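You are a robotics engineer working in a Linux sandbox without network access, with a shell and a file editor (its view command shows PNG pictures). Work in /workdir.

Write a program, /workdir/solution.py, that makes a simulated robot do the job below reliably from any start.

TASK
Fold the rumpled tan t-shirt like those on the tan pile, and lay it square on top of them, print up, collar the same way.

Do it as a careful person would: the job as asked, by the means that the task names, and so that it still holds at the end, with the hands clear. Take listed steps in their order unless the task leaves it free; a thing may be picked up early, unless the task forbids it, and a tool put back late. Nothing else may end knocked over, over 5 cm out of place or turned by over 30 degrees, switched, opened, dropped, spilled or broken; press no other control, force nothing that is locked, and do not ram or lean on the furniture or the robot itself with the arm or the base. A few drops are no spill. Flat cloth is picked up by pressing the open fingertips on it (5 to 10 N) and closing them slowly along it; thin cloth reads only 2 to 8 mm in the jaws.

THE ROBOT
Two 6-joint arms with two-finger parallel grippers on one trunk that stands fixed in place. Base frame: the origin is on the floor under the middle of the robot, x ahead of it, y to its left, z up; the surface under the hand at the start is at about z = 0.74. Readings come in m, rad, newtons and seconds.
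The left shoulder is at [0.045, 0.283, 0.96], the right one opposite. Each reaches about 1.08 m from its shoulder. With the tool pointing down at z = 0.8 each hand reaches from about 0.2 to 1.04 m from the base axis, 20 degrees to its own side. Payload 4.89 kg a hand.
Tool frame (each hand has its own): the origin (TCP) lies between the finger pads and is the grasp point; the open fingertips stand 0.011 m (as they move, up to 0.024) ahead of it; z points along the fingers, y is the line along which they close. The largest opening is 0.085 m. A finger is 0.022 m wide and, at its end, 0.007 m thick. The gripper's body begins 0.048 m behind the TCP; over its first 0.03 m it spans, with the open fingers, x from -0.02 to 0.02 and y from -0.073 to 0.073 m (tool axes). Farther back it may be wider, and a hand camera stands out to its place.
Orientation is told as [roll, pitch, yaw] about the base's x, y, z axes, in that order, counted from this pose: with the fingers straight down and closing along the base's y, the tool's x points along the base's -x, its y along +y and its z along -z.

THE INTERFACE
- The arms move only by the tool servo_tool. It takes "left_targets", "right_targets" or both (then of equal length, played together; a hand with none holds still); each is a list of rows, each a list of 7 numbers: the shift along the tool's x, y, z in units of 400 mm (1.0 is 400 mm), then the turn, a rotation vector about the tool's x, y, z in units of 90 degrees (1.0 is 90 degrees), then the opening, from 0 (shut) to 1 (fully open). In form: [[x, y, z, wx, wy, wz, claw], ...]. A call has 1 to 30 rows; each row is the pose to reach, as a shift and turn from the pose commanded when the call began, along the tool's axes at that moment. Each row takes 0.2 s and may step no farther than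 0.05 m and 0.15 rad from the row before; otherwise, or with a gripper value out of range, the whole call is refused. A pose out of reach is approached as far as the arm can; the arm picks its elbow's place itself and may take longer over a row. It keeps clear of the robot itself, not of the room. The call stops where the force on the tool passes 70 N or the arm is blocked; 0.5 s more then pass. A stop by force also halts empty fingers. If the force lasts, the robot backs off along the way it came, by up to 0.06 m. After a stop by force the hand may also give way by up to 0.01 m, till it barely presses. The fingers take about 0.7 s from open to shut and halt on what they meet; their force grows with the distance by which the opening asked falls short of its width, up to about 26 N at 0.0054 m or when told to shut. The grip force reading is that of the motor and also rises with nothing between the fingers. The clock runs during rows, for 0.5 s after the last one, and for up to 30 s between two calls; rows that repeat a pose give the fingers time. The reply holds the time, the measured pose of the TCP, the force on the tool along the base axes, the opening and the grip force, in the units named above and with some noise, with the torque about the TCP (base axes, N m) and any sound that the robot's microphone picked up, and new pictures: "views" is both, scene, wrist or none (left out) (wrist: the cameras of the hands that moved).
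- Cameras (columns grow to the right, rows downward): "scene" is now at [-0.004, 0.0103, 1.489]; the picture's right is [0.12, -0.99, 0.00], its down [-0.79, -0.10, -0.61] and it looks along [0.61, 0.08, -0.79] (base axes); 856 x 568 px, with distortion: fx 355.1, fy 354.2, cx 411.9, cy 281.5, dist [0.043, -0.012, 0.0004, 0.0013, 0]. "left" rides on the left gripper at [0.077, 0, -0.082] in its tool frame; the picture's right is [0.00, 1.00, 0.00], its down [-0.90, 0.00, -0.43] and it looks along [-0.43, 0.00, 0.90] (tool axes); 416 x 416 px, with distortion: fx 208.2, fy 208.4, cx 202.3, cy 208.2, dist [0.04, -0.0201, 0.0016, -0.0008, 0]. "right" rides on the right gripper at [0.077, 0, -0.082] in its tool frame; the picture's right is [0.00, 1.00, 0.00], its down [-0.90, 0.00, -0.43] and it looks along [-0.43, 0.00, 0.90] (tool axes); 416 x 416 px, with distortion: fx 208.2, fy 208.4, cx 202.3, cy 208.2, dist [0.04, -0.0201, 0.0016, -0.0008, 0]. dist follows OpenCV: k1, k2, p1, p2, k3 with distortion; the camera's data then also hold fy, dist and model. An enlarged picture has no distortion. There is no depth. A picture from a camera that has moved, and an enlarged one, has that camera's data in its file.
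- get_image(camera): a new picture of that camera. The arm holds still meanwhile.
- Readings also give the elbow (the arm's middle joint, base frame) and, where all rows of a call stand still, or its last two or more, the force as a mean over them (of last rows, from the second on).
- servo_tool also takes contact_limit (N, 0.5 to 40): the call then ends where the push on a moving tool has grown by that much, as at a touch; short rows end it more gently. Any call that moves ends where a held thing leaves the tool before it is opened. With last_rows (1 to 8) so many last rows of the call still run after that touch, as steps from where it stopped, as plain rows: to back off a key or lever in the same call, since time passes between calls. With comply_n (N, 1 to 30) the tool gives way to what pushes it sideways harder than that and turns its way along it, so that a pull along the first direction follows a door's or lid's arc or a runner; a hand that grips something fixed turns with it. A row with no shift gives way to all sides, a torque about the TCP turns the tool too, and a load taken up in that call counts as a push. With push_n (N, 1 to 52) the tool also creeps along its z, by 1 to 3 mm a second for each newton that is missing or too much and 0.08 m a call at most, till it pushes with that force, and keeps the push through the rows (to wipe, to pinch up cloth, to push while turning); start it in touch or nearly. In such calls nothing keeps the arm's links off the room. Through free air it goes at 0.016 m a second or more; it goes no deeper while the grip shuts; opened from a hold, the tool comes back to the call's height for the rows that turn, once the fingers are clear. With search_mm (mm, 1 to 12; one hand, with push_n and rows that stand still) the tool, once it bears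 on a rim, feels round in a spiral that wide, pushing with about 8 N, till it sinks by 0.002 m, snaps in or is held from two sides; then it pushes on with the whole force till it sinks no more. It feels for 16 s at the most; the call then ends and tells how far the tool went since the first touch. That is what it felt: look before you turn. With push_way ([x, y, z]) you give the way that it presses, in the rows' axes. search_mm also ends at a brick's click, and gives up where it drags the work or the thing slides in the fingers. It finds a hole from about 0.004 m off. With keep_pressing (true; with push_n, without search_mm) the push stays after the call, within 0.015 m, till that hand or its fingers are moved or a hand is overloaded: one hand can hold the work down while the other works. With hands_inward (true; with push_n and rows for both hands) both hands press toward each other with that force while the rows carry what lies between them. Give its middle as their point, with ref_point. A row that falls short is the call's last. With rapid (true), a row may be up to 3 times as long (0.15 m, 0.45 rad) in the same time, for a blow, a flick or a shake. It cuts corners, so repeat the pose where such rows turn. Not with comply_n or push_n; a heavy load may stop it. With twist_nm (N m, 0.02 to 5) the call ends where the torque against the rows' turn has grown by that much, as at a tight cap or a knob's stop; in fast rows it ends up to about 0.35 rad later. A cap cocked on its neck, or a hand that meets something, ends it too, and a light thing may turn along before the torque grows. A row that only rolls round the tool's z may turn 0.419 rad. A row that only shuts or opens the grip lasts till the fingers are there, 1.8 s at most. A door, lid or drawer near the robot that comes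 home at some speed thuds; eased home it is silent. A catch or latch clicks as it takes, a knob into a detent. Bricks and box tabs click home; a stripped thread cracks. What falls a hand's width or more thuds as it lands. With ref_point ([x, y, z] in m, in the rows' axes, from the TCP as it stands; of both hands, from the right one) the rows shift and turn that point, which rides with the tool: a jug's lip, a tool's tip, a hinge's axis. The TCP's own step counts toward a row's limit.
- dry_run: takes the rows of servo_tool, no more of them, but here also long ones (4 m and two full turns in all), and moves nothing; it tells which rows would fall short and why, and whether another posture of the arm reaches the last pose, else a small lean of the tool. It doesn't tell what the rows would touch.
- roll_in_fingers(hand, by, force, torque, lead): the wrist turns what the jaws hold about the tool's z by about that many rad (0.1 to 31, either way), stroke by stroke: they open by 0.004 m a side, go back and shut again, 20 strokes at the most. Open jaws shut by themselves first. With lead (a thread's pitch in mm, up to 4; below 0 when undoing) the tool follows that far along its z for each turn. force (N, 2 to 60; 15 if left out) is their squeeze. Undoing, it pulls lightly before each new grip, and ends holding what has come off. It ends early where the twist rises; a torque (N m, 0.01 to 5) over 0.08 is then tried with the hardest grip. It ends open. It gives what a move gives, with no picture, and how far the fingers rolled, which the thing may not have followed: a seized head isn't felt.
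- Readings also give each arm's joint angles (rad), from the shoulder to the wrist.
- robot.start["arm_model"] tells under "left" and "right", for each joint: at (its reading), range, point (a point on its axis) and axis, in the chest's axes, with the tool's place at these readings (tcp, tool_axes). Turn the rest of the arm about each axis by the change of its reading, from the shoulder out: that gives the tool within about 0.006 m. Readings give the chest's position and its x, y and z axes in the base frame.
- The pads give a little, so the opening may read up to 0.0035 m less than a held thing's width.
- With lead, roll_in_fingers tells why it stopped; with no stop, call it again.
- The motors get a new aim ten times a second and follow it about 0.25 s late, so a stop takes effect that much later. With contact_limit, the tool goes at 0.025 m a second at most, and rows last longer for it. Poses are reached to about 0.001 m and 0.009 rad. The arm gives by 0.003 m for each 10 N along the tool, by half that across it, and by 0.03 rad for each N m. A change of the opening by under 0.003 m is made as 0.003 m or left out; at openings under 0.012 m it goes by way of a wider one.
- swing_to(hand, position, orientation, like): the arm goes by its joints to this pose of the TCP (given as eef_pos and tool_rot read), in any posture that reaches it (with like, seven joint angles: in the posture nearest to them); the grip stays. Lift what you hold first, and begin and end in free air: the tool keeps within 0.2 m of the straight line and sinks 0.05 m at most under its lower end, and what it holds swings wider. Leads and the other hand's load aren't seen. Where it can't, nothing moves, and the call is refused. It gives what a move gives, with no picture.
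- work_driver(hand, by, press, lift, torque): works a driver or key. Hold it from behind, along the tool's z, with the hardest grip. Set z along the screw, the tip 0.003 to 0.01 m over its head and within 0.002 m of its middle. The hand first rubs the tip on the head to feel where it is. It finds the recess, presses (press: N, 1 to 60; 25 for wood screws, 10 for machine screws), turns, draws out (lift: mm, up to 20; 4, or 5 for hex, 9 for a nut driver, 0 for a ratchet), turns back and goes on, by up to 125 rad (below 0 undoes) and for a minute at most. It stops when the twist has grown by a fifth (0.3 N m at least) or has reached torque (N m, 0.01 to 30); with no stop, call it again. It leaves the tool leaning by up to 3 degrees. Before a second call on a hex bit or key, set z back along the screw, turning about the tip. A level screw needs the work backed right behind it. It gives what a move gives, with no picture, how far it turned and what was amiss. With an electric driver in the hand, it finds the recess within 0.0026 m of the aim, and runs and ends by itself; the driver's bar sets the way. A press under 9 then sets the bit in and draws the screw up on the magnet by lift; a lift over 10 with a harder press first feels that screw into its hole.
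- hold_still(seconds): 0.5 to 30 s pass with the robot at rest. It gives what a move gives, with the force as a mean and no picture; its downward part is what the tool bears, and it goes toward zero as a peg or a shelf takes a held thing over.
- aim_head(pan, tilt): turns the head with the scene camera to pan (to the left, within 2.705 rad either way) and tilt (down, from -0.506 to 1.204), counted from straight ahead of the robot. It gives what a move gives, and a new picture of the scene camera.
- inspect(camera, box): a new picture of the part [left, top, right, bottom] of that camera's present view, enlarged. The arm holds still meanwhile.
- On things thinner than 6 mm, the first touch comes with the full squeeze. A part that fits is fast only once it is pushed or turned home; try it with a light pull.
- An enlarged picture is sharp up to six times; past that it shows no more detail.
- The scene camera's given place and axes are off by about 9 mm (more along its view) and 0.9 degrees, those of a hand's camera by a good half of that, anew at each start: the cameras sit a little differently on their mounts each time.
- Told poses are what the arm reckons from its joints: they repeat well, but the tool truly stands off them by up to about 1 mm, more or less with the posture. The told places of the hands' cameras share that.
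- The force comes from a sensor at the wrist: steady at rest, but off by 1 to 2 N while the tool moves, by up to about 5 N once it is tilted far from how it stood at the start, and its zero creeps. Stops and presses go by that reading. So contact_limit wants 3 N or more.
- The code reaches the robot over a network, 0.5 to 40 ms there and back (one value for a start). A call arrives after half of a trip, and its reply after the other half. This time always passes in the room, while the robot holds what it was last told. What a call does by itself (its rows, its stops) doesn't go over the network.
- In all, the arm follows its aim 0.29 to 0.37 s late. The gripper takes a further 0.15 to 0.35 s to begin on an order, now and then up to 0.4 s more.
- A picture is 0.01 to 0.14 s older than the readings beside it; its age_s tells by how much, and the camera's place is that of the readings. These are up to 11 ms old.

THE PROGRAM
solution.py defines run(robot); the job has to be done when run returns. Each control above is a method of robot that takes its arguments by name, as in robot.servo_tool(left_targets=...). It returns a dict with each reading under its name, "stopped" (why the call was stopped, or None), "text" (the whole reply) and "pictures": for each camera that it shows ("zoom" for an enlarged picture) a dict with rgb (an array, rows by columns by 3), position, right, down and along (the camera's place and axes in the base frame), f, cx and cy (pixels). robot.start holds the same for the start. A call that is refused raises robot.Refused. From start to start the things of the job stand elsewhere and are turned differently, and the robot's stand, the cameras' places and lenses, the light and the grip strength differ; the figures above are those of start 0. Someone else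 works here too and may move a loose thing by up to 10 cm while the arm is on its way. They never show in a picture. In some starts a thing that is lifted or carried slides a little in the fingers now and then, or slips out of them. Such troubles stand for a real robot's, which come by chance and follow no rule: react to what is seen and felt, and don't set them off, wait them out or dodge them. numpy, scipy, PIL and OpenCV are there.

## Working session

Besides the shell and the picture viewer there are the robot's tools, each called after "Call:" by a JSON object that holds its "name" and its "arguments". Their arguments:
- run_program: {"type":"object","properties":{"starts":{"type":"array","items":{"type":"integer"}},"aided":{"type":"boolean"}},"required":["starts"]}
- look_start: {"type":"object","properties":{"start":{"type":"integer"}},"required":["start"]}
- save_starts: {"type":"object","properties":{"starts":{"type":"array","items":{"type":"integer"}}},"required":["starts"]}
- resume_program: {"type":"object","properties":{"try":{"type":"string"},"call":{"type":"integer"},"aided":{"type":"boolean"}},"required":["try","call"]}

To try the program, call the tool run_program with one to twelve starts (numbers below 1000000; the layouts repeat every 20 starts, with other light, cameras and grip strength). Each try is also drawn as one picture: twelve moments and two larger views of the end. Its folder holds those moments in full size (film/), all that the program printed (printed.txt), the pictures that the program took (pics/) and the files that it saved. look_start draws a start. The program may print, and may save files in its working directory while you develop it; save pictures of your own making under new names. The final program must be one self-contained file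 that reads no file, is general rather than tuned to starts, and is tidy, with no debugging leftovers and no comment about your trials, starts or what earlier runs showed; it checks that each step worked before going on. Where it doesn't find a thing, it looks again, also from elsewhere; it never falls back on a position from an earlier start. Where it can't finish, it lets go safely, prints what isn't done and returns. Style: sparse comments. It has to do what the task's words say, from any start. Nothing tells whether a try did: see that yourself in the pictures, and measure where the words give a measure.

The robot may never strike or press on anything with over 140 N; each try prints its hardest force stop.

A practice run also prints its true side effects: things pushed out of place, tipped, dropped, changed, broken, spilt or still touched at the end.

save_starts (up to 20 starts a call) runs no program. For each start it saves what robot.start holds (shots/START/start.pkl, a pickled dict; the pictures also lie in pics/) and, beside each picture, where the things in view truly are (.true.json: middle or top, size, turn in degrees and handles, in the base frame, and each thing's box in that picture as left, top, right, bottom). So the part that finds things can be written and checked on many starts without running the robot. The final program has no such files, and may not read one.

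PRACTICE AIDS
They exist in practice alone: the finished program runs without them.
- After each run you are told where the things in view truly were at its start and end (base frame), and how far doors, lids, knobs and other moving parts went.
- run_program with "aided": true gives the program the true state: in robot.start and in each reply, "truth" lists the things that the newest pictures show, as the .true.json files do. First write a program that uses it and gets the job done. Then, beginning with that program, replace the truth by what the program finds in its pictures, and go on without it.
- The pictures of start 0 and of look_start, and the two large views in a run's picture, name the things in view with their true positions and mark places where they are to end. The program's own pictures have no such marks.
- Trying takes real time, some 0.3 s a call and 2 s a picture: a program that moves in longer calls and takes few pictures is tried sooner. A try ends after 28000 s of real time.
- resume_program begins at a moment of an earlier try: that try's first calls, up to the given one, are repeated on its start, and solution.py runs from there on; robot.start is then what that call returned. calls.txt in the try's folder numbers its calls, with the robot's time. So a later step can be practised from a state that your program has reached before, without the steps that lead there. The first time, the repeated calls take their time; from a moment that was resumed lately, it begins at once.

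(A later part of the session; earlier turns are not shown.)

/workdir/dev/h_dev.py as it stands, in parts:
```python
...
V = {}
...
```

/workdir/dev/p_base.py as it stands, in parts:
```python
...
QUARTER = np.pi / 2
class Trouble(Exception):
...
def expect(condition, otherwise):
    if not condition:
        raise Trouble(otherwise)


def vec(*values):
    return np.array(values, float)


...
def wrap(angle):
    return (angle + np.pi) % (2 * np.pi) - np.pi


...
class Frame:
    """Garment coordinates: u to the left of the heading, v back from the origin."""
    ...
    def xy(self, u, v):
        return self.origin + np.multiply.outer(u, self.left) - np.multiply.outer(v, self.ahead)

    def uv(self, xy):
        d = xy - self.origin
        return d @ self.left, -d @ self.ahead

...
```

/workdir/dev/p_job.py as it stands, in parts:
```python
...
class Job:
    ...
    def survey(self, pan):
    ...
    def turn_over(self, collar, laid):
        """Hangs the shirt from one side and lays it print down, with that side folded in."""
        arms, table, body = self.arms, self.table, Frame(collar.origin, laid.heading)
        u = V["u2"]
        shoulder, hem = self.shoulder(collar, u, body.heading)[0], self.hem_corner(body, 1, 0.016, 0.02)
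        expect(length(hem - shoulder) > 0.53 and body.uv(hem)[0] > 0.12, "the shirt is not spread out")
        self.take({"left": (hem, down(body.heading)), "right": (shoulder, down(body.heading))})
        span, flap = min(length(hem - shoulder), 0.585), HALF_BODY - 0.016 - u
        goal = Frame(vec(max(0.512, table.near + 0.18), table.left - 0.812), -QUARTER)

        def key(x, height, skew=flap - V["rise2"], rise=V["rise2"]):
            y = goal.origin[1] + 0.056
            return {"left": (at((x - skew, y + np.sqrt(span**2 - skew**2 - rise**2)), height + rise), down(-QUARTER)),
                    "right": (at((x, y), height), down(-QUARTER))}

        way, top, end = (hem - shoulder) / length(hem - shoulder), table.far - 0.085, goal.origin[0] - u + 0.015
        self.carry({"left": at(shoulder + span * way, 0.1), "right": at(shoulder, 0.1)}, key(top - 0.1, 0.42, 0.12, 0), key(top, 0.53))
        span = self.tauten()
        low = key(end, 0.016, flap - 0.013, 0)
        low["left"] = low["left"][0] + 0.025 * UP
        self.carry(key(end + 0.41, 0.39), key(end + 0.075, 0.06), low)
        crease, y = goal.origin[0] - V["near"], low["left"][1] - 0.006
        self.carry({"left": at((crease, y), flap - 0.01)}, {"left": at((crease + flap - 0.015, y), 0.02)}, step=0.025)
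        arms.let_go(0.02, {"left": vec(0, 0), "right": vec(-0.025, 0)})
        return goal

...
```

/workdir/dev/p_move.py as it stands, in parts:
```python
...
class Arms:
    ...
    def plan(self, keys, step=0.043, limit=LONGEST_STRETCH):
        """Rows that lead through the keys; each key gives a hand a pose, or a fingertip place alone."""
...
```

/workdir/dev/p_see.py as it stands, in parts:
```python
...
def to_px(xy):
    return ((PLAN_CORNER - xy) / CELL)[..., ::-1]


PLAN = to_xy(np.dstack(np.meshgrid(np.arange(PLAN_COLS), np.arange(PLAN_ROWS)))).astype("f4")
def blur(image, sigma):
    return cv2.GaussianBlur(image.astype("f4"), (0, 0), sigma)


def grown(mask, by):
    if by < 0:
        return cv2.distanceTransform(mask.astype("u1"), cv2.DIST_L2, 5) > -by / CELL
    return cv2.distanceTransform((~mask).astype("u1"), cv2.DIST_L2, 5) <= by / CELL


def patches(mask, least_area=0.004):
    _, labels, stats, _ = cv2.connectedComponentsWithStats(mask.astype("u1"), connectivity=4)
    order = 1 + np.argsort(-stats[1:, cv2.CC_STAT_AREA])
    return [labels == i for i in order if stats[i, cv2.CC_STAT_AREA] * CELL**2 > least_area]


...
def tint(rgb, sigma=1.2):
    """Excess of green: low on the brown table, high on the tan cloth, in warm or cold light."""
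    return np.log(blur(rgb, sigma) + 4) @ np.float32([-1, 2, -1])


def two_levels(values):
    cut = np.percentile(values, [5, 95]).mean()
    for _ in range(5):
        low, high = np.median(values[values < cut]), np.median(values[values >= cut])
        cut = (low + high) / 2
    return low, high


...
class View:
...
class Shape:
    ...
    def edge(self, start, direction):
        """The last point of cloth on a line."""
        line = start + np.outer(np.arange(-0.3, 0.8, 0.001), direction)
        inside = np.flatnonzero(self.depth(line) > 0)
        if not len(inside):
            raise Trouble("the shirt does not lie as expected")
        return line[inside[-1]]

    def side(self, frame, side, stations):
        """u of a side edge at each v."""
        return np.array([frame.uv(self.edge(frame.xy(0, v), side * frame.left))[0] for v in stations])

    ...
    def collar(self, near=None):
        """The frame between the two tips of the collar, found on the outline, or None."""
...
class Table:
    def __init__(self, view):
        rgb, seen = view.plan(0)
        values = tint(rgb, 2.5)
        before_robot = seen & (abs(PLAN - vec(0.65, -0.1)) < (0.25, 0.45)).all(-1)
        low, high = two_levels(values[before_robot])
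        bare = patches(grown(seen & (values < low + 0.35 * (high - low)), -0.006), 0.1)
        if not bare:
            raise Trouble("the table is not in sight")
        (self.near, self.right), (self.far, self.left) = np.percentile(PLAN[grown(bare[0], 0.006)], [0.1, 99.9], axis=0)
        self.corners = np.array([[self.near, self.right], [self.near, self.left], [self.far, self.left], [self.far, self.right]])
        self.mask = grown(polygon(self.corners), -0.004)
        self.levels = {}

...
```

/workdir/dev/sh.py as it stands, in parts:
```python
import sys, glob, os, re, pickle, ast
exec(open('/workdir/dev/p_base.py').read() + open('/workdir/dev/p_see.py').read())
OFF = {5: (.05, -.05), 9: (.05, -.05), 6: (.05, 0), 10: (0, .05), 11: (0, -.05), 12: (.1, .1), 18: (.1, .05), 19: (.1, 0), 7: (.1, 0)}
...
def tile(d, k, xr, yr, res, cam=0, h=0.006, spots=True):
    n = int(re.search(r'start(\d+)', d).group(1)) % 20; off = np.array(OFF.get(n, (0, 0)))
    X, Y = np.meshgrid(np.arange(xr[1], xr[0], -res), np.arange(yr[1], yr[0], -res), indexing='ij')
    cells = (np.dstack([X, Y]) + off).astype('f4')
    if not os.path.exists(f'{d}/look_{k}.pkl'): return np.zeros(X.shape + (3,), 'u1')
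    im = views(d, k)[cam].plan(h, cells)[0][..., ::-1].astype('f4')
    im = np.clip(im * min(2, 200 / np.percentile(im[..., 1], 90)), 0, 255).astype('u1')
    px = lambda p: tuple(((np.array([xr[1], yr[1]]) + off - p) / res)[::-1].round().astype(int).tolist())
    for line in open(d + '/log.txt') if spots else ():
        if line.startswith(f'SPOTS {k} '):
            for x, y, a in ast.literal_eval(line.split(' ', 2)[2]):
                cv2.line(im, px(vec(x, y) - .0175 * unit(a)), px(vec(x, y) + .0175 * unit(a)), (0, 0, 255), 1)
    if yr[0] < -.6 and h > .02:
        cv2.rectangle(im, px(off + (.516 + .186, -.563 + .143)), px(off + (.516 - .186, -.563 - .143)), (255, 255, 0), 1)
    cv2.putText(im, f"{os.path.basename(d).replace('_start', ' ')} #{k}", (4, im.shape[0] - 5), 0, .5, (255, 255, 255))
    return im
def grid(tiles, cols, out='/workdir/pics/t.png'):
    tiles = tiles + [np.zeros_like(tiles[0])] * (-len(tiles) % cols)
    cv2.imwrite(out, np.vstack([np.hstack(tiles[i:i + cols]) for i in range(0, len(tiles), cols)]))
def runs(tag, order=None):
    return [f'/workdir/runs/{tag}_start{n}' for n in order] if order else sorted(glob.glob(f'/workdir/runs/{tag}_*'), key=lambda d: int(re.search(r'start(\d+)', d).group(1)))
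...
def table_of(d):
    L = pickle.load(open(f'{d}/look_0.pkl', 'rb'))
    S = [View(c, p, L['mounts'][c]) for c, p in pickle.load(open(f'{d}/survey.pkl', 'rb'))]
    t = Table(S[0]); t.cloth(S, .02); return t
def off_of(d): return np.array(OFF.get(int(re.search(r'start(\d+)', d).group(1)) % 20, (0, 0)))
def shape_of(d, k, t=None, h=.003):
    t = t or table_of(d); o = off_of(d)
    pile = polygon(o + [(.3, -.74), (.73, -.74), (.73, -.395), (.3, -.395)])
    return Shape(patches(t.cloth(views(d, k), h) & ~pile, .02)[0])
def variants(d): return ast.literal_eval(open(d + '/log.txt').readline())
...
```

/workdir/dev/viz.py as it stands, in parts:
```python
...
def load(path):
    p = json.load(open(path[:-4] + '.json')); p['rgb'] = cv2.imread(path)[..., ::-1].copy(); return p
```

```bash
cd /workdir; for n in 40 41 42 43 44 48 59 51 46 52 50 45; do echo "== $n"; grep -E "^(PILE|CHECK|NOTE|HELD|TROUBLE|MISSED)" runs/010_start$n/log.txt | cut -c1-170 | sed 's/np.float64//g'; grep -E "^DRIFT" runs/010_start$n/log.txt | awk '{printf "%s/%s%s%s ", $3,$4,$5,$6}'; echo; done
cat > /tmp/a.py <<'E'
exec(open('/workdir/dev/sh.py').read())
R=runs('010',[40,41,42,43,44,48,59,51,46])
grid([tile(d,'end',(0.28,0.74),(-0.79,-0.34),0.0013,cam=1,h=.06) for d in R],5,'/workdir/pics/t2.png')
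T=[]
for d in R:
    T.append(np.hstack([tile(d,2,(0.3,0.92),(-0.4,0.38),0.003),tile(d,3,(0.3,0.92),(-0.4,0.38),0.003),tile(d,4,(0.3,0.92),(-0.03,0.42),0.003)]))
grid(T,3)
E
python /tmp/a.py
```

```text
== 40
PILE 0.034 0.28828731179237366 0.36007562279701233 [ 0.69112224 -0.55754507] 0.0060972849493445835 TABLE 0.2745000123977661 0.9645000100135803 0.43650001287460327
NOTE lifted [(0.0), (0.0)] []
HELD ((0.13135073167983294), (0.10887737648069074)) ((-0.0759626509023801), (0.10840292839392628)) size 0.3540000000000006
CHECK 0.074 0.296307772397995 0.3373837471008301 [-0.01  -0.002 -0.02  -0.027] [ 0.009  0.025  0.002 -0.014]
0.74/0.74(80,80) 0.96/0.96(80,80) 0.75/0.75(80,80) 0.98/0.98(80,80) 0.75/0.75(80,80) 0.97/0.97(80,80) 0.74/0.74(80,80) 0.54/0.54(80,80) 0.75/0.75(80,80) 0.82/0.82(80,80) 0.15/0.15(80,80) 
== 41
PILE 0.034 0.28796377778053284 0.35825687646865845 [ 0.68660465 -0.55655581] 0.02940318553377841 TABLE 0.26100000739097595 0.9764999747276306 0.43650001287460327
NOTE lifted [(0.0), (0.0)] []
HELD ((0.0948490095700307), (0.08298125199532572)) ((-0.09497839256175472), (0.08040410328414346)) size 0.3490000000000006
CHECK 0.056 0.3060000240802765 0.3539999723434448 [-0.01   0.008  0.018  0.   ] [ 0.012  0.003 -0.002  0.007]
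0.73/0.73(80,80) 0.97/0.97(80,80) 0.73/0.73(80,80) 0.99/0.99(80,80) 0.71/0.71(80,80) 0.99/0.99(80,80) 0.73/0.73(80,80) 0.52/0.52(80,80) 0.72/0.72(80,80) 0.85/0.85(80,80) 0.29/0.29(80,80) 
== 42
PILE 0.036000000000000004 0.28754541277885437 0.3565584719181061 [ 0.68781466 -0.55661672] 0.012047693443679286 TABLE 0.27300000190734863 0.9750000238418579 0.43650001287
NOTE lifted [(0.0), (0.0)] []
HELD ((0.07180957421196046), (0.09520556077378418)) ((-0.11012877946847946), (0.09511307693656601)) size 0.34800000000000053
CHECK 0.062000000000000006 0.3089999258518219 0.3584999144077301 [0.003 0.024 0.029 0.007] [0.01  0.006 0.008 0.012]
0.73/0.73(80,80) 0.99/0.99(80,80) 0.72/0.72(80,80) 0.99/0.99(80,80) 0.73/0.73(80,80) 1.0/1.0(80,80) 0.73/0.73(80,80) 0.52/0.52(80,80) 0.72/0.72(80,80) 0.88/0.88(80,80) 0.16/0.16(80,80) 
== 43
PILE 0.034 0.2895563840866089 0.3580043613910675 [ 0.68985379 -0.55709175] 0.027020640479404 TABLE 0.2685000002384186 0.9764999747276306 0.4350000023841858
NOTE lifted [(0.0), (0.0)] []
HELD ((0.08689060401003436), (0.08329688033704244)) ((-0.10758600657833542), (0.07797566658068862)) size 0.3580000000000006
CHECK 0.060000000000000005 0.2985577881336212 0.3509577512741089 [0.    0.009 0.01  0.001] [0.011 0.01  0.003 0.003]
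0.78/0.78(80,80) 0.93/0.93(80,80) 0.77/0.77(80,80) 0.94/0.94(80,80) 0.78/0.78(80,80) 0.93/0.93(80,80) 0.79/0.79(80,80) 0.57/0.57(80,80) 0.76/0.76(80,80) 0.82/0.82(80,80) 0.23/0.23(80,80) 
== 44
PILE 0.032 0.2873924970626831 0.357239693403244 [ 0.68706883 -0.55560381] 0.024091412951669167 TABLE 0.2745000123977661 0.9704999923706055 0.4320000112056732
NOTE lifted [(0.0), (0.0)] []
HELD ((0.0855775087900506), (0.08882217851659363)) ((-0.11162393289052984), (0.0896645878648862)) size 0.35300000000000065
CHECK 0.060000000000000005 0.3054223656654358 0.3608302175998688 [-0.001  0.017 -0.007 -0.025] [-0.003  0.018  0.02   0.   ]
0.73/0.73(80,80) 0.97/0.97(80,80) 0.71/0.71(80,80) 0.97/0.97(80,80) 0.74/0.74(80,80) 0.98/0.98(80,80) 0.73/0.73(80,80) 0.5/0.5(80,80) 0.73/0.73(80,80) 0.87/0.87(80,80) 0.16/0.16(80,80) 
== 48
PILE 0.034 0.28870394825935364 0.35755905508995056 [ 0.68743322 -0.55976016] 0.0178550158062194 TABLE 0.23999999463558197 0.9764999747276306 0.4350000023841858
NOTE lifted [(0.0), (0.0)] []
HELD ((0.07905784989243747), (0.08708903029933336)) ((-0.11399576933514077), (0.08654390827230793)) size 0.36500000000000066
CHECK 0.06999999999999999 0.2955000102519989 0.3465000092983246 [-0.004  0.003  0.009  0.003] [0.017 0.011 0.    0.005]
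0.82/0.82(80,80) 0.97/0.97(80,80) 0.83/0.83(80,80) 0.99/0.99(80,80) 0.83/0.83(80,80) 0.99/0.99(80,80) 0.83/0.83(80,80) 0.52/0.52(80,80) 0.82/0.82(80,80) 0.85/0.85(80,80) 0.35/0.35(80,80) 
== 59
PILE 0.036000000000000004 0.2897580862045288 0.3628162443637848 [ 0.7901629  -0.55984092] 0.005649697035670087 TABLE 0.3675000071525574 1.0800000429153442 0.4395000040531
NOTE lifted [(0.0), (0.0)] []
HELD ((0.10409752718579737), (0.10201380590689518)) ((-0.0794076384051432), (0.0991198273914472)) size 0.3320000000000006
CHECK 0.086 0.2641872763633728 0.3264753818511963 [ 0.01  -0.015 -0.022  0.003] [ 0.018  0.023 -0.013 -0.019]
0.32/0.32(80,80) 0.91/0.91(80,80) 0.33/0.33(80,80) 0.96/0.96(80,80) 0.33/0.33(80,80) 0.96/0.96(80,80) 0.32/0.32(80,80) 0.53/0.53(80,80) 0.33/0.33(80,80) 0.85/0.85(80,80) 0.21/0.21(80,80) 
== 51
PILE 0.032 0.28823667764663696 0.3598296344280243 [ 0.69261145 -0.6069959 ] 0.006756701840450852 TABLE 0.27149999141693115 0.9735000133514404 0.3869999945163727
NOTE lifted [(0.0), (0.0)] []
HELD ((0.0828443812058817), (0.09145193250509938)) ((-0.11836827707568455), (0.0950613279092956)) size 0.3630000000000006
CHECK 0.056 0.32099997997283936 0.3630000054836273 [0.003 0.035 0.038 0.005] [0.011 0.009 0.012 0.014]
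0.68/0.68(80,80) 0.97/0.97(80,80) 0.68/0.68(80,80) 0.99/0.99(80,80) 0.68/0.68(80,80) 0.99/0.99(80,80) 0.68/0.68(80,80) 0.57/0.57(80,80) 0.68/0.68(80,80) 0.83/0.83(80,80) 0.25/0.25(80,80) 
== 46
PILE 0.032 0.2886849343776703 0.3602249324321747 [ 0.74298013 -0.55680451] 0.016665234025064368 TABLE 0.3255000114440918 1.0154999494552612 0.4334999918937683
NOTE lifted [(0.0), (0.0)] []
HELD ((0.08735483492870434), (0.08003890304695152)) ((-0.09963543183206779), (0.07649923658430248)) size 0.3430000000000006
CHECK 0.064 0.2784956991672516 0.3499409556388855 [ 0.005 -0.005 -0.003  0.007] [0.015 0.014 0.003 0.005]
0.56/0.56(80,80) 0.98/0.98(80,80) 0.56/0.56(80,80) 0.98/0.98(80,80) 0.57/0.57(80,80) 0.98/0.98(80,80) 0.56/0.56(80,80) 0.53/0.53(80,80) 0.56/0.56(80,80) 0.86/0.86(80,80) 0.13/0.13(80,80) 
== 52
PILE 0.032 0.28742483258247375 0.36071088910102844 [ 0.7894995 -0.4584703] 0.016947645613910378 TABLE 0.36899998784065247 1.1805000305175781 0.5519999861717224
TROUBLE the collar lies toward the robot
0.24/0.24(80,80) 
== 50
PILE 0.032 0.2874864935874939 0.35716894268989563 [ 0.68703248 -0.50606403] 0.024686021921678236 TABLE 0.27300000190734863 0.9674999713897705 0.4830000102519989
TROUBLE the shirt is not spread out
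0.64/0.64(80,80) 0.96/0.96(80,80) 0.64/0.64(80,80) 
== 45
```

View /workdir/pics/t2.png

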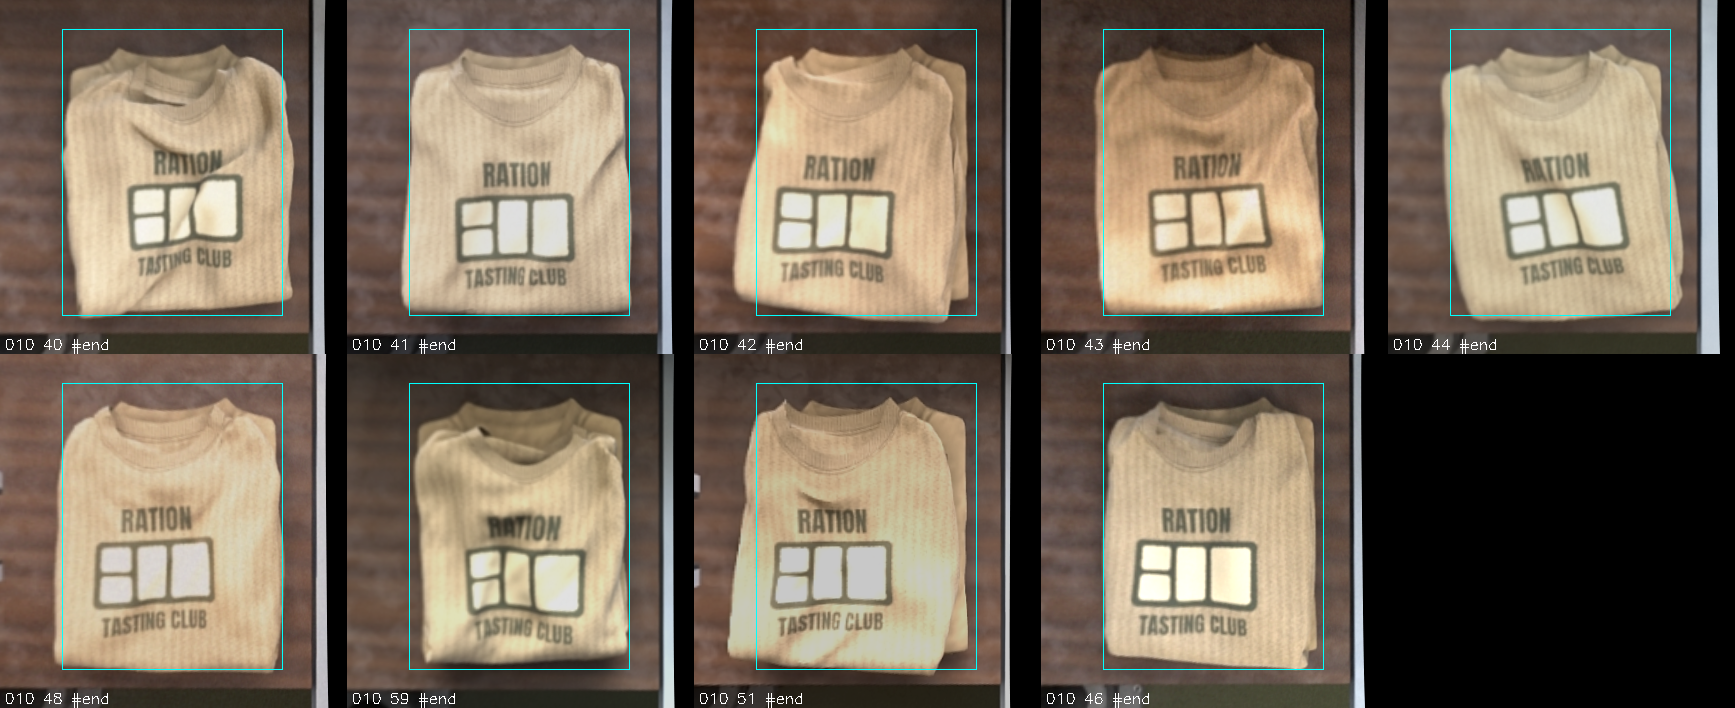

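View /workdir/pics/t.png

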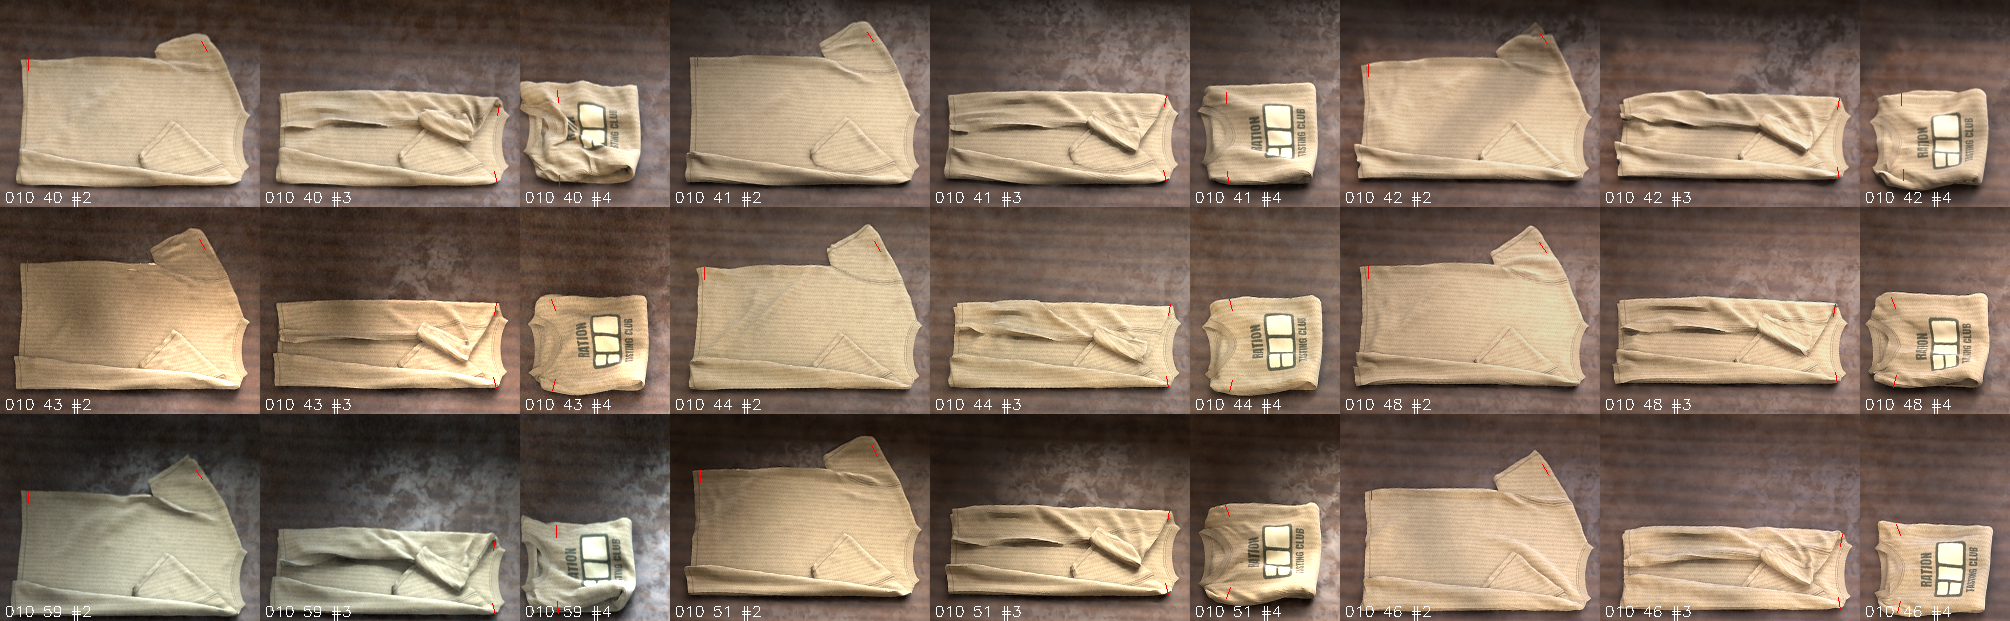

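```bash
cd /workdir; cat > /tmp/a.py <<'E'
exec(open('/workdir/dev/sh.py').read())
T=[]
for d in runs('010',[45,52,59,48]):
    S=[View(c,p,np.zeros(6)) for c,p in pickle.load(open(d+'/survey.pkl','rb'))]
    rgb,seen=S[0].plan(0); v=tint(rgb,2.5)
    t=Table(S[0]); print(d[-2:],t.near,t.far,t.left,t.right)
    im=np.ascontiguousarray(rgb[...,::-1]); cv2.polylines(im,[to_px(t.corners).astype('i4')],True,(0,255,0),2)
    lo,hi=two_levels(v[seen & (abs(PLAN - vec(0.65, -0.1)) < (0.25, 0.45)).all(-1)])
    g=np.clip(((v-lo)/(hi-lo)+.5)*128,0,255).astype('u1')
    T+= [im[::2,::2],cv2.cvtColor(g,8)[::2,::2]]
grid(T,4)
d='/workdir/runs/010_start50'
s=shape_of(d,1); im=tile(d,1,(0.2,1.0),(-0.45,0.5),0.0015); o=off_of(d)
cv2.polylines(im,[((np.array([1.0,.5])+o-s.outline)/.0015)[:,::-1].round().astype('i4')],True,(0,255,0),1)
cv2.imwrite('/workdir/pics/t2.png',im)
E
python /tmp/a.py
```

```text
45 0.31200000643730164 1.194000005722046 0.38999998569488525 -0.8355000019073486
52 0.3569999933242798 1.1820000410079956 0.5640000104904175 -0.6464999914169312
59 0.3465000092983246 1.034999966621399 0.44699999690055847 -0.7394999861717224
48 0.23250000178813934 0.9674999713897705 0.4244999885559082 -0.7695000171661377
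```

View /workdir/pics/t.png

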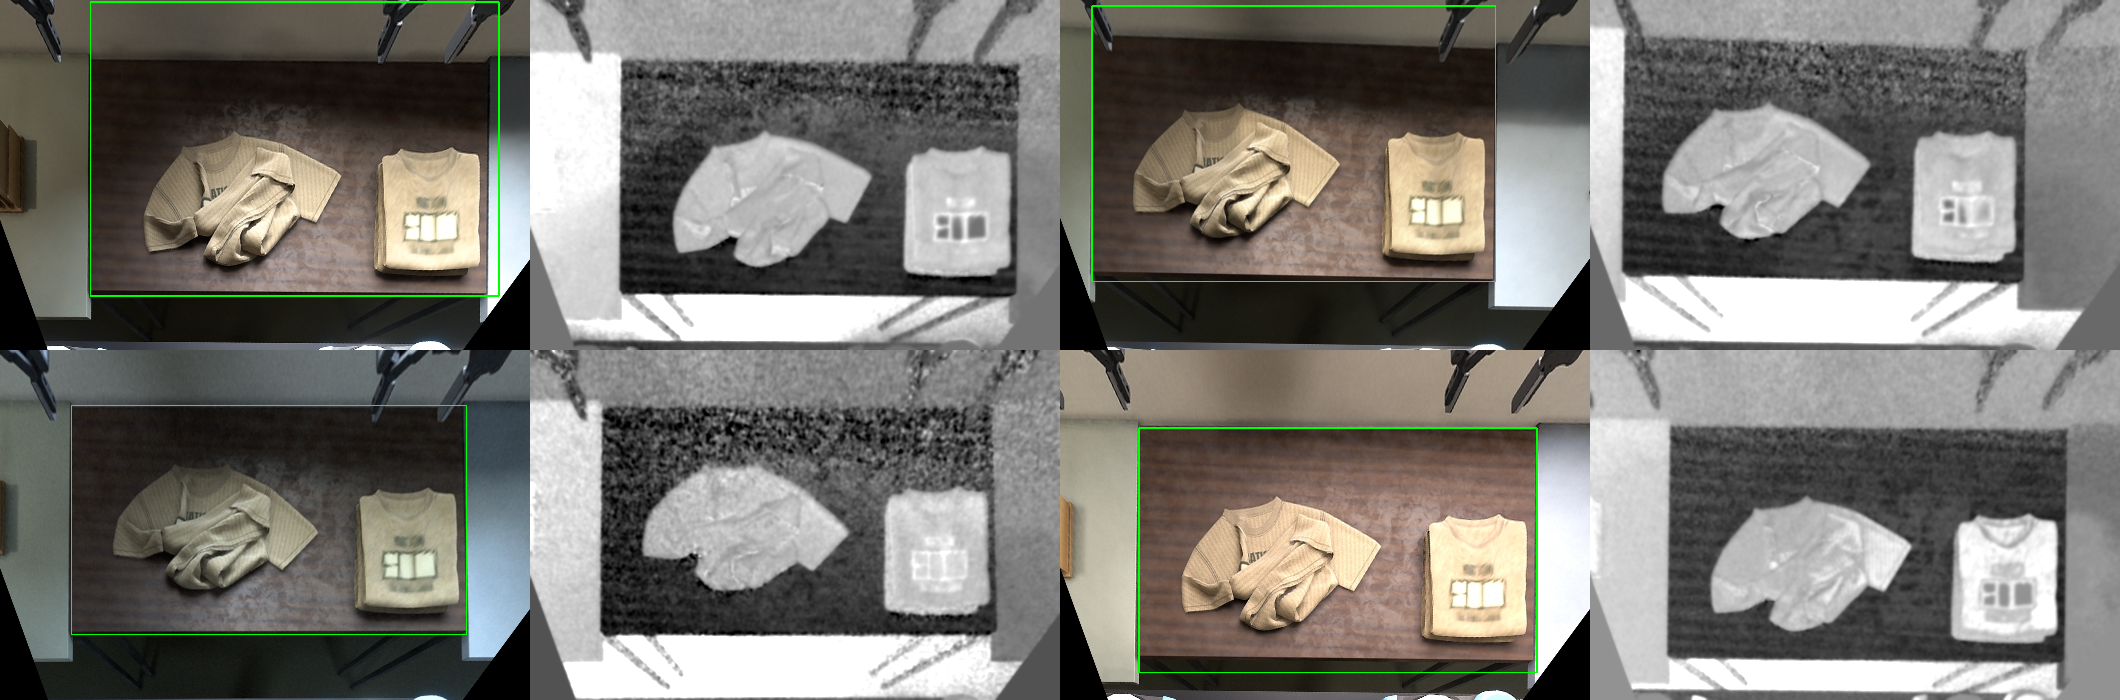

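View /workdir/pics/t2.png

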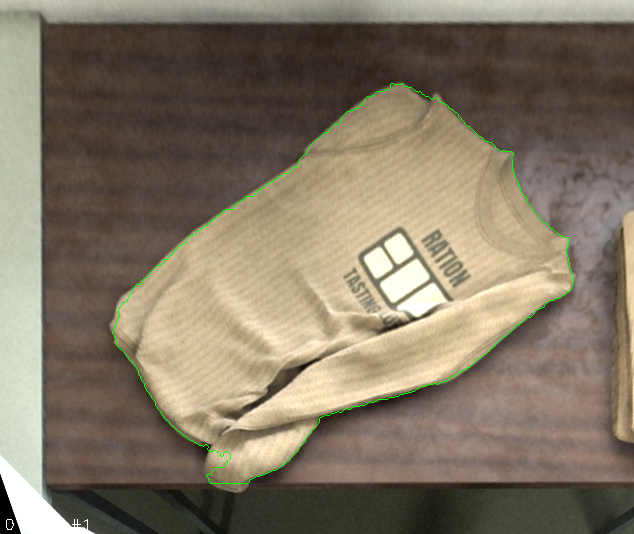

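```bash
cd /workdir; python - <<'E'
p='/workdir/dev/p_see.py'; s=open(p).read()
a=s.index("        bare = patches(grown(seen & (values"); b=s.index("        self.corners = np.array([[self.near")
s=s[:a]+'''        bare = patches(grown(seen & (blur(values, 3) < low + 0.4 * (high - low)), -0.006), 0.1)
        expect(bare, "the table is not in sight")
        top = grown(bare[0], 0.006)
        self.near, self.far = np.median([PLAN[cells, 0, 0][[-1, 0]] for cells in top.T if cells.any()], 0)
        self.right, self.left = np.median([PLAN[0, cells, 1][[-1, 0]] for cells in top if cells.any()], 0)
'''+s[b:]
s=s.replace('''        if not len(inside):
            raise Trouble("the shirt does not lie as expected")
''','''        expect(len(inside), "the shirt does not lie as expected")
''')
open(p,'w').write(s)
p='/workdir/dev/p_job.py'; s=open(p).read()
s=s.replace("body.uv(hem)[0] > 0.12","body.uv(hem)[0] > 0.04")
open(p,'w').write(s)
E
cat > /tmp/c.py <<'E'
exec(open('/workdir/dev/sh.py').read())
log=lambda *a:None
for d in runs('007')+runs('008')+runs('010'):
    if not os.path.exists(d+'/survey.pkl'): continue
    M=pickle.load(open(d+'/look_0.pkl','rb'))['mounts'] if os.path.exists(d+'/look_0.pkl') else {'scene':np.zeros(6)}
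    c,p=pickle.load(open(d+'/survey.pkl','rb'))[0]; t=Table(View(c,p,M['scene'])); o=off_of(d)
    print(d[-11:-8],d[-2:],((vec(t.near,t.far,t.left,t.right)-o[[0,0,1,1]]-(.275,.975,.435,-.765))*1000).round().astype(int).tolist(),end=' | ')
print()
mm=lambda a:' '.join(f'{x*1000:4.0f}' for x in a)
for d in runs('010',[40,41,42,43,44,48,59,51,46])+runs('008',[20,22,23,24,25]):
    t=table_of(d); V=variants(d); print(d[-2:],{k:V.get(k) for k in ('u2','W','rise2','hem','slant5','scoop','start5','tilt5')})
    s=shape_of(d,2,t); c=s.collar(Frame(off_of(d)+(.5,-.37),-QUARTER)); f=Frame(c.origin,-QUARTER); st=[.07,.2,.35,.5,.65]
    print('  2 near',mm(s.side(f,-1,st)),'  far',mm(s.side(f,1,st[2:])), 'collar',mm(c.origin-off_of(d)),f'{c.heading+QUARTER:.2f}')
    s=shape_of(d,3,t); c=s.collar(f); f=Frame(c.origin,-QUARTER)
    print('  3 near',mm(s.side(f,-1,st)),'  far',mm(s.side(f,1,st)))
    s=shape_of(d,4,t); c=s.collar(Frame(f.xy(0,.74),QUARTER)); st=[.07,.12,.2,.28,.32]
    if c:
        g=Frame(vec(f.origin[0],c.origin[1]),QUARTER)
        print('  4 near',mm(-s.side(g,1,st)),'  far',mm(-s.side(g,-1,st)),'collar',mm(f.uv(c.origin)),f'{wrap(c.heading-QUARTER):.2f}','size',mm([g.uv(s.edge(g.xy(u,0),-g.ahead))[1] for u in (.09,0,-.09)]))
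E
python /tmp/c.py
```

```text
/00 t0 [3, 6, 0, 0] | /00 t1 [0, 1, 0, 3] | /00 t2 [1, 6, 3, -1] | /00 t3 [1, 0, 0, 0] | /00 t4 [0, 4, 2, -1] | /00 t5 [-3, -5, 1, 7] | /00 t8 [3, -10, 0, 6] | 007 10 [-2, 4, -1, -6] | 007 12 [-3, -6, -2, -3] | 007 13 [3, -3, 0, -7] | 007 15 [0, 1, 3, -3] | 007 19 [-5, -13, 0, 11] | 008 20 [3, 0, 0, 2] | 008 21 [0, 3, 3, -7] | 008 22 [0, 0, 3, -151] | 008 23 [3, -5, -6, 0] | 008 24 [0, 1, 0, -1] | 008 25 [1, -8, -1, 2] | 008 30 [4, -12, -4, 1] | 008 32 [2, -9, -2, -1] | 008 33 [1, -6, -2, 0] | 008 39 [-6, -24, -6, 8] | 010 40 [3, -12, 0, 2] | 010 41 [-2, 1, 2, -1] | 010 42 [1, 0, 2, -1] | 010 43 [1, 0, 0, -20] | 010 44 [3, -5, -3, 2] | 010 45 [-7, -8, 1, 11] | 010 46 [2, -11, -3, 6] | 010 48 [1, 1, 0, -5] | 010 50 [1, -9, -2, 1] | 010 51 [3, -6, 2, 3] | 010 52 [-3, -9, -1, -1] | 010 59 [-5, 4, 3, -3] | 
40 {'u2': 0.14, 'W': 0.258, 'rise2': 0, 'hem': 0.065, 'slant5': 0, 'scoop': 0.15, 'start5': 0.005, 'tilt5': 0.3}
  2 near -133 -135 -137 -136 -133   far  243  247  240 collar  500 -365 -0.01
  3 near -133 -134 -137 -136 -130   far  118  135  140  145  135
  4 near -116 -125 -128 -130 -120   far  153  156  150  153  153 collar   30  779 0.07 size  338  356  348
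41 {'u2': 0.14, 'W': 0.258, 'rise2': 0.04, 'hem': 0.065, 'slant5': 0, 'scoop': 0.2, 'start5': 0.005, 'tilt5': 0.3}
  2 near -131 -132 -134 -133 -125   far  243  249  249 collar  502 -367 -0.02
  3 near -131 -133 -135 -133 -121   far  124  133  133  132  126
  4 near -133 -137 -137 -131 -133   far  136  142  142  142  144 collar    2  753 0.07 size  339  351  348
42 {'u2': 0.132, 'W': 0.25, 'rise2': 0, 'hem': 0.065, 'slant5': 0, 'scoop': 0.15, 'start5': 0.015, 'tilt5': 0.3}
  2 near -111 -110 -108 -110 -107   far  251  248  233 collar  495 -369 -0.06
  3 near -110 -113 -111 -110 -105   far  126  132  136  138  129
  4 near -135 -146 -137 -128 -129   far  135  144  147  144  138 collar  -10  755 0.05 size  336  348  346
43 {'u2': 0.14, 'W': 0.258, 'rise2': 0.04, 'hem': 0.055, 'slant5': 0.3, 'scoop': 0.2, 'start5': 0.015, 'tilt5': 0.3}
  2 near -125 -127 -125 -127 -125   far  249  258  255 collar  501 -364 -0.04
  3 near -122 -128 -127 -124 -119   far  124  129  132  135  126
  4 near -137 -145 -141 -134 -131   far  132  133  139  139  139 collar   -8  755 0.01 size  349  359  355
44 {'u2': 0.14, 'W': 0.258, 'rise2': 0, 'hem': 0.065, 'slant5': 0.3, 'scoop': 0.15, 'start5': 0.005, 'tilt5': 0.5}
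  2 near -118 -115 -113 -113 -118   far  255  253  241 collar  493 -369 -0.06
  3 near -118 -117 -118 -118 -118   far  126  126  132  139  132
  4 near -139 -143 -136 -124 -125   far  138  142  147  142  135 collar   -6  749 0.06 size  343  353  349
48 {'u2': 0.132, 'W': 0.25, 'rise2': 0.04, 'hem': 0.065, 'slant5': 0.3, 'scoop': 0.2, 'start5': 0.005, 'tilt5': 0.3}
  2 near -104 -101  -98  -98 -101   far  254  254  246 collar  490 -361 -0.06
  3 near -105 -107 -107 -104 -105   far  128  135  143  141  137
  4 near -115 -119 -114 -117 -117   far  143  143  149  145  140 collar   -1  759 0.08 size  346  365  355
59 {'u2': 0.132, 'W': 0.25, 'rise2': 0, 'hem': 0.065, 'slant5': 0, 'scoop': 0.15, 'start5': 0.005, 'tilt5': 0.3}
  2 near -113 -106 -112 -113 -107   far  249  251  254 collar  429 -357 -0.01
  3 near -107 -110 -112 -108 -101   far  120  126  123  142  135
  4 near -103 -103 -106 -104  -49   far  147  147  156  156  145 collar   31  765 0.03 size  296  335  326
51 {'u2': 0.14, 'W': 0.258, 'rise2': 0, 'hem': 0.065, 'slant5': 0.3, 'scoop': 0.15, 'start5': 0.015, 'tilt5': 0.3}
  2 near -125 -122 -124 -121 -121   far  253  256  247 collar  500 -369 -0.04
  3 near -126 -126 -130 -124 -124   far  123  129  133  132  128
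  4 near -153 -158 -149 -134 -135   far  126  137  140  135  132 collar  -16  762 -0.00 size  348  364  345
46 {'u2': 0.132, 'W': 0.25, 'rise2': 0.04, 'hem': 0.055, 'slant5': 0.3, 'scoop': 0.2, 'start5': 0.015, 'tilt5': 0.3}
  2 near -113 -112 -113 -115 -113   far  250  253  249 collar  446 -374 -0.05
  3 near -116 -116 -117 -119 -116   far  116  125  129  128  125
  4 near -134 -138 -129 -126 -125   far  135  141  140  134  125 collar   -1  748 0.00 size  329  343  347
20 {'u2': 0.153, 'W': None, 'rise2': 0.04, 'hem': 0.05, 'slant5': 0, 'scoop': 0.35, 'start5': None, 'tilt5': 0.5}
  2 near -140 -140 -143 -140 -133   far  252  250  250 collar  499 -378 -0.02
  3 near -143 -143 -142 -140 -130   far  126  133  143  141  138
  4 near -139 -151 -151 -142 -142   far  139  141  144  144  144 collar   -9  749 0.07 size  363  361  357
22 {'u2': 0.153, 'W': None, 'rise2': 0.04, 'hem': 0.04, 'slant5': 0, 'scoop': 0.1, 'start5': None, 'tilt5': 0.5}
  2 near -133 -128 -134 -137 -133   far  244  243  244 collar  496 -362 -0.03
  3 near -135 -135 -140 -140 -134   far  116  129  137  143  141
  4 near -138 -138 -140 -140 -141   far  144  149  147  143  144 collar   -1  730 0.02 size  346  356  353
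23 {'u2': 0.153, 'W': None, 'rise2': 0, 'hem': 0.05, 'slant5': -0.3, 'scoop': 0.3, 'start5': None, 'tilt5': 0.3}
  2 near -142 -145 -149 -143 -136   far  255  255  267 collar  499 -382 -0.03
  3 near -141 -146 -152 -141 -137   far  132  131  129  131  128
  4 near -156 -159 -158 -147 -147   far  137  135  137  137  140 collar   -6  743 0.09 size  357  357  350
24 {'u2': 0.153, 'W': None, 'rise2': 0.04, 'hem': 0.04, 'slant5': 0.3, 'scoop': 0.15, 'start5': None, 'tilt5': 0.5}
  2 near -141 -143 -147 -141 -140   far  239  246  243 collar  504 -371 -0.01
  3 near -142 -145 -148 -142 -133   far  139  136  138  140  133
  4 near -151 -161 -157 -146 -149   far  145  145  147  148  147 collar   -7  729 0.03 size  344  353  344
25 {'u2': 0.153, 'W': None, 'rise2': 0, 'hem': 0.05, 'slant5': 0, 'scoop': 0.2, 'start5': None, 'tilt5': 0.3}
  2 near -143 -143 -145 -140 -139   far  256  257  262 collar  450 -373 -0.04
  3 near -146 -147 -146 -138 -134   far  131  131  131  135  137
  4 near -141 -147 -138 -138 -141   far  141  141  146  142  143 collar   -4  746 0.05 size  353  356  352
```

```bash
cd /workdir; python - <<'E'
p='/workdir/dev/p_see.py'; s=open(p).read()
a=s.index("        self.near, self.far = np.median"); b=s.index("        self.corners = np.array([[self.near")
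s=s[:a]+'''        xs = np.array([PLAN[cells, 0, 0][[-1, 0]] for cells in top.T if cells.any()], float)
        ys = np.array([PLAN[0, cells, 1][[-1, 0]] for cells in top if cells.any()], float)
        self.near, self.right = (np.percentile(ends[:, 0], 30) for ends in (xs, ys))
        self.far, self.left = (np.percentile(ends[:, 1], 70) for ends in (xs, ys))
'''+s[b:]
s=s.replace("low + 0.4 * (high - low)), -0.006), 0.1)","low + 0.3 * (high - low)), -0.006), 0.1)")
open(p,'w').write(s)
E
sed -n '1,/^print()/p' /tmp/c.py > /tmp/c2.py; python /tmp/c2.py
cat > /tmp/a.py <<'E'
exec(open('/workdir/dev/sh.py').read())
T=[]
for d in runs('010',[41,42,51,44,40,59]):
    x=-.06 if d[-2:]=='59' else 0
    T.append(np.vstack([tile(d,3,(0.33+x,0.69+x),(-0.41,-0.02),0.0012),tile(d,4,(0.33+x,0.69+x),(0.01,0.40),0.0012,cam=0,h=.015),tile(d,4,(0.33+x,0.69+x),(0.01,0.40),0.0012,cam=1,h=.015)]))
grid(T,6)
E
python /tmp/a.py
```

```text
/00 t0 [3, 4, -2, 3] | /00 t1 [0, 0, 0, 4] | /00 t2 [0, 4, 3, 0] | /00 t3 [1, -1, 0, 2] | /00 t4 [0, 3, 2, 2] | /00 t5 [-3, -5, -1, 8] | /00 t8 [3, -14, -2, 4] | 007 10 [0, 4, -1, -4] | 007 12 [-2, -9, -4, -1] | 007 13 [3, -5, -2, -3] | 007 15 [0, 0, 2, -1] | 007 19 [-5, -13, -2, 9] | 008 20 [3, -1, 0, 3] | 008 21 [0, 1, 2, -6] | 008 22 [-2, 0, 2, -6] | 008 23 [3, -6, -18, 2] | 008 24 [0, 1, -2, 0] | 008 25 [1, -11, -3, 3] | 008 30 [4, -14, -5, 1] | 008 32 [2, -10, -4, 1] | 008 33 [1, -9, -3, 4] | 008 39 [-6, -25, -6, 11] | 010 40 [3, -30, 0, 2] | 010 41 [-2, 0, 2, 0] | 010 42 [1, -1, 0, 0] | 010 43 [1, 0, -2, -27] | 010 44 [3, -6, -4, 3] | 010 45 [-8, -11, 5, 14] | 010 46 [2, -12, -4, 6] | 010 48 [1, 0, 0, -3] | 010 50 [1, -10, -4, 3] | 010 51 [1, -8, 2, 5] | 010 52 [-3, -10, -2, 1] | 010 59 [-5, 2, 3, -1] | Traceback (most recent call last):
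  File "/tmp/a.py", line 5, in <module>
    T.append(np.vstack([tile(d,3,(0.33+x,0.69+x),(-0.41,-0.02),0.0012),tile(d,4,(0.33+x,0.69+x),(0.01,0.40),0.0012,cam=0,h=.015),tile(d,4,(0.33+x,0.69+x),(0.01,0.40),0.0012,cam=1,h=.015)]))
             ~~~~~~~~~^^^^^^^^^^^^^^^^^^^^^^^^^^^^^^^^^^^^^^^^^^^^^^^^^^^^^^^^^^^^^^^^^^^^^^^^^^^^^^^^^^^^^^^^^^^^^^^^^^^^^^^^^^^^^^^^^^^^^^^^^^^^^^^^^^^^^^^^^^^^^^^^^^^^^^^^^^^^^^^^^^^^^^
    return _nx.concatenate(arrs, 0, dtype=dtype, casting=casting)
           ~~~~~~~~~~~~~~~^^^^^^^^^^^^^^^^^^^^^^^^^^^^^^^^^^^^^^^
ValueError: all the input array dimensions except for the concatenation axis must match exactly, but along dimension 1, the array at index 0 has size 325 and the array at index 1 has size 326
```

View /workdir/pics/t.png

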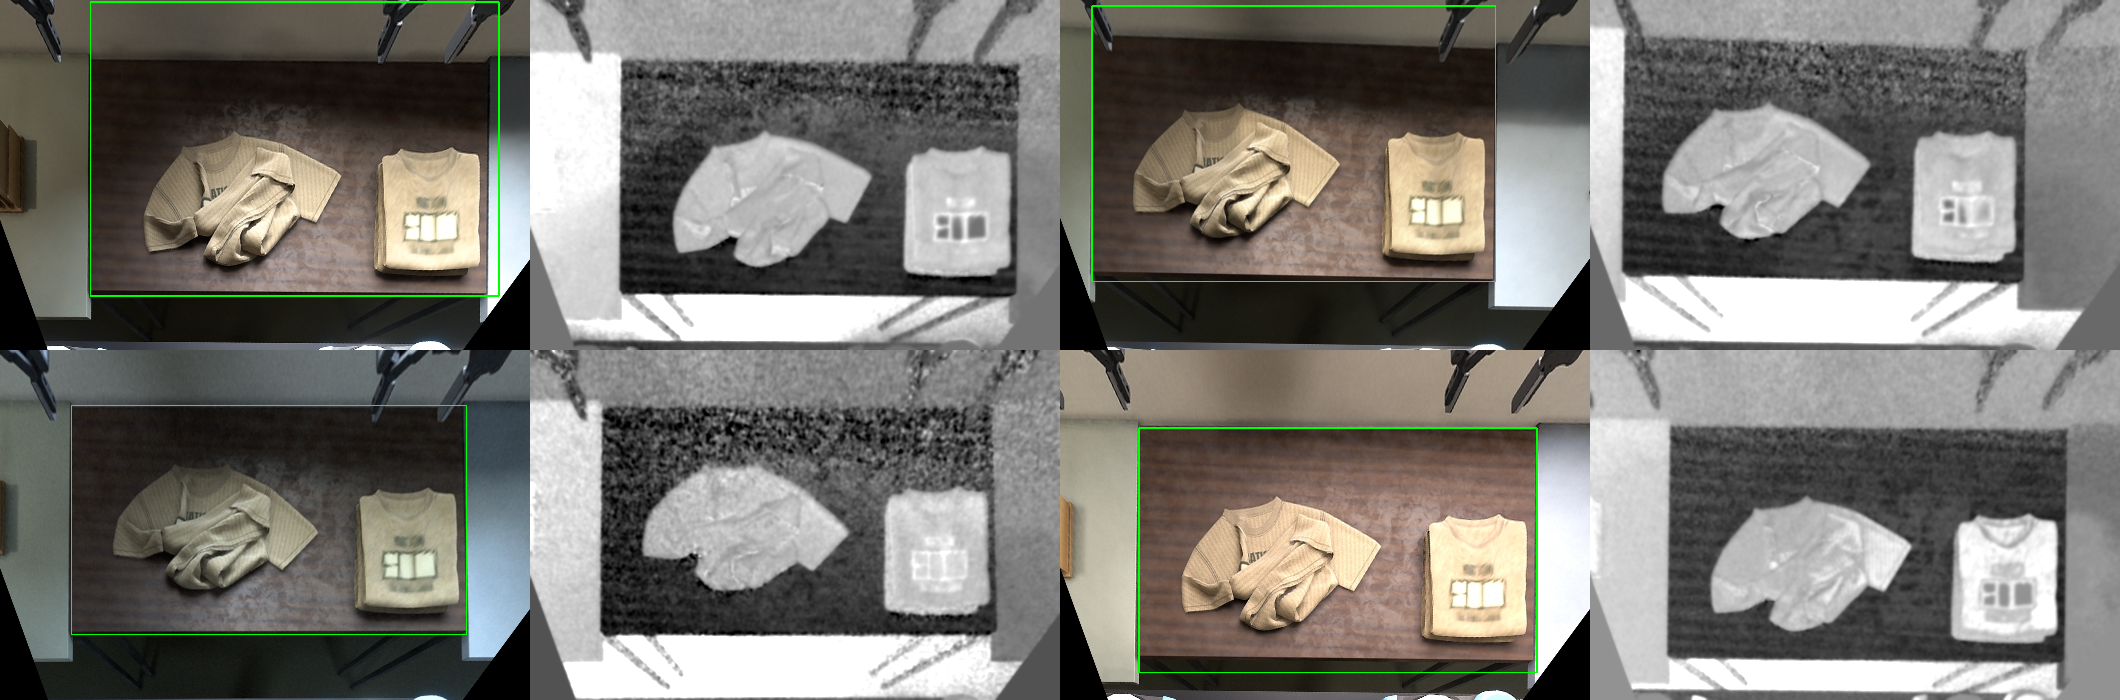

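```bash
cd /workdir; sed -i 's/low + 0.3 \* (high - low)), -0.006), 0.1)/low + 0.35 * (high - low)), -0.006), 0.1)/' dev/p_see.py; python /tmp/c2.py
sed -i 's/np.arange(xr\[1\], xr\[0\], -res), np.arange(yr\[1\], yr\[0\], -res)/xr[1] - res * np.arange(round((xr[1] - xr[0]) \/ res)), yr[1] - res * np.arange(round((yr[1] - yr[0]) \/ res))/' dev/sh.py; python /tmp/a.py
```

```text
/00 t0 [1, 4, 0, 2] | /00 t1 [-2, 1, 0, 4] | /00 t2 [0, 6, 3, 0] | /00 t3 [0, 0, 0, 0] | /00 t4 [0, 4, 3, 0] | /00 t5 [-3, -4, 1, 7] | /00 t8 [3, -9, -2, 3] | 007 10 [0, 4, 1, -5] | 007 12 [-3, -7, -4, -4] | 007 13 [3, -3, 0, -7] | 007 15 [0, 1, 3, -3] | 007 19 [-5, -11, 0, 8] | 008 20 [3, 0, 0, 2] | 008 21 [0, 3, 3, -7] | 008 22 [-2, 1, 3, -129] | 008 23 [1, -5, -9, 0] | 008 24 [0, 3, 0, -1] | 008 25 [1, -10, -1, 2] | 008 30 [4, -12, -4, 0] | 008 32 [0, -7, -2, -3] | 008 33 [0, -6, -2, 2] | 008 39 [-6, -24, -4, 9] | 010 40 [3, -14, 0, 0] | 010 41 [-2, 1, 2, -1] | 010 42 [1, 0, 0, -1] | 010 43 [1, 1, 0, -78] | 010 44 [3, -6, -3, 2] | 010 45 [-8, -8, 5, 12] | 010 46 [2, -11, -3, 4] | 010 48 [1, 1, 0, -5] | 010 50 [0, -9, -2, 1] | 010 51 [1, -5, 2, 3] | 010 52 [-3, -9, -1, -1] | 010 59 [-6, 4, 5, -3] | 
```

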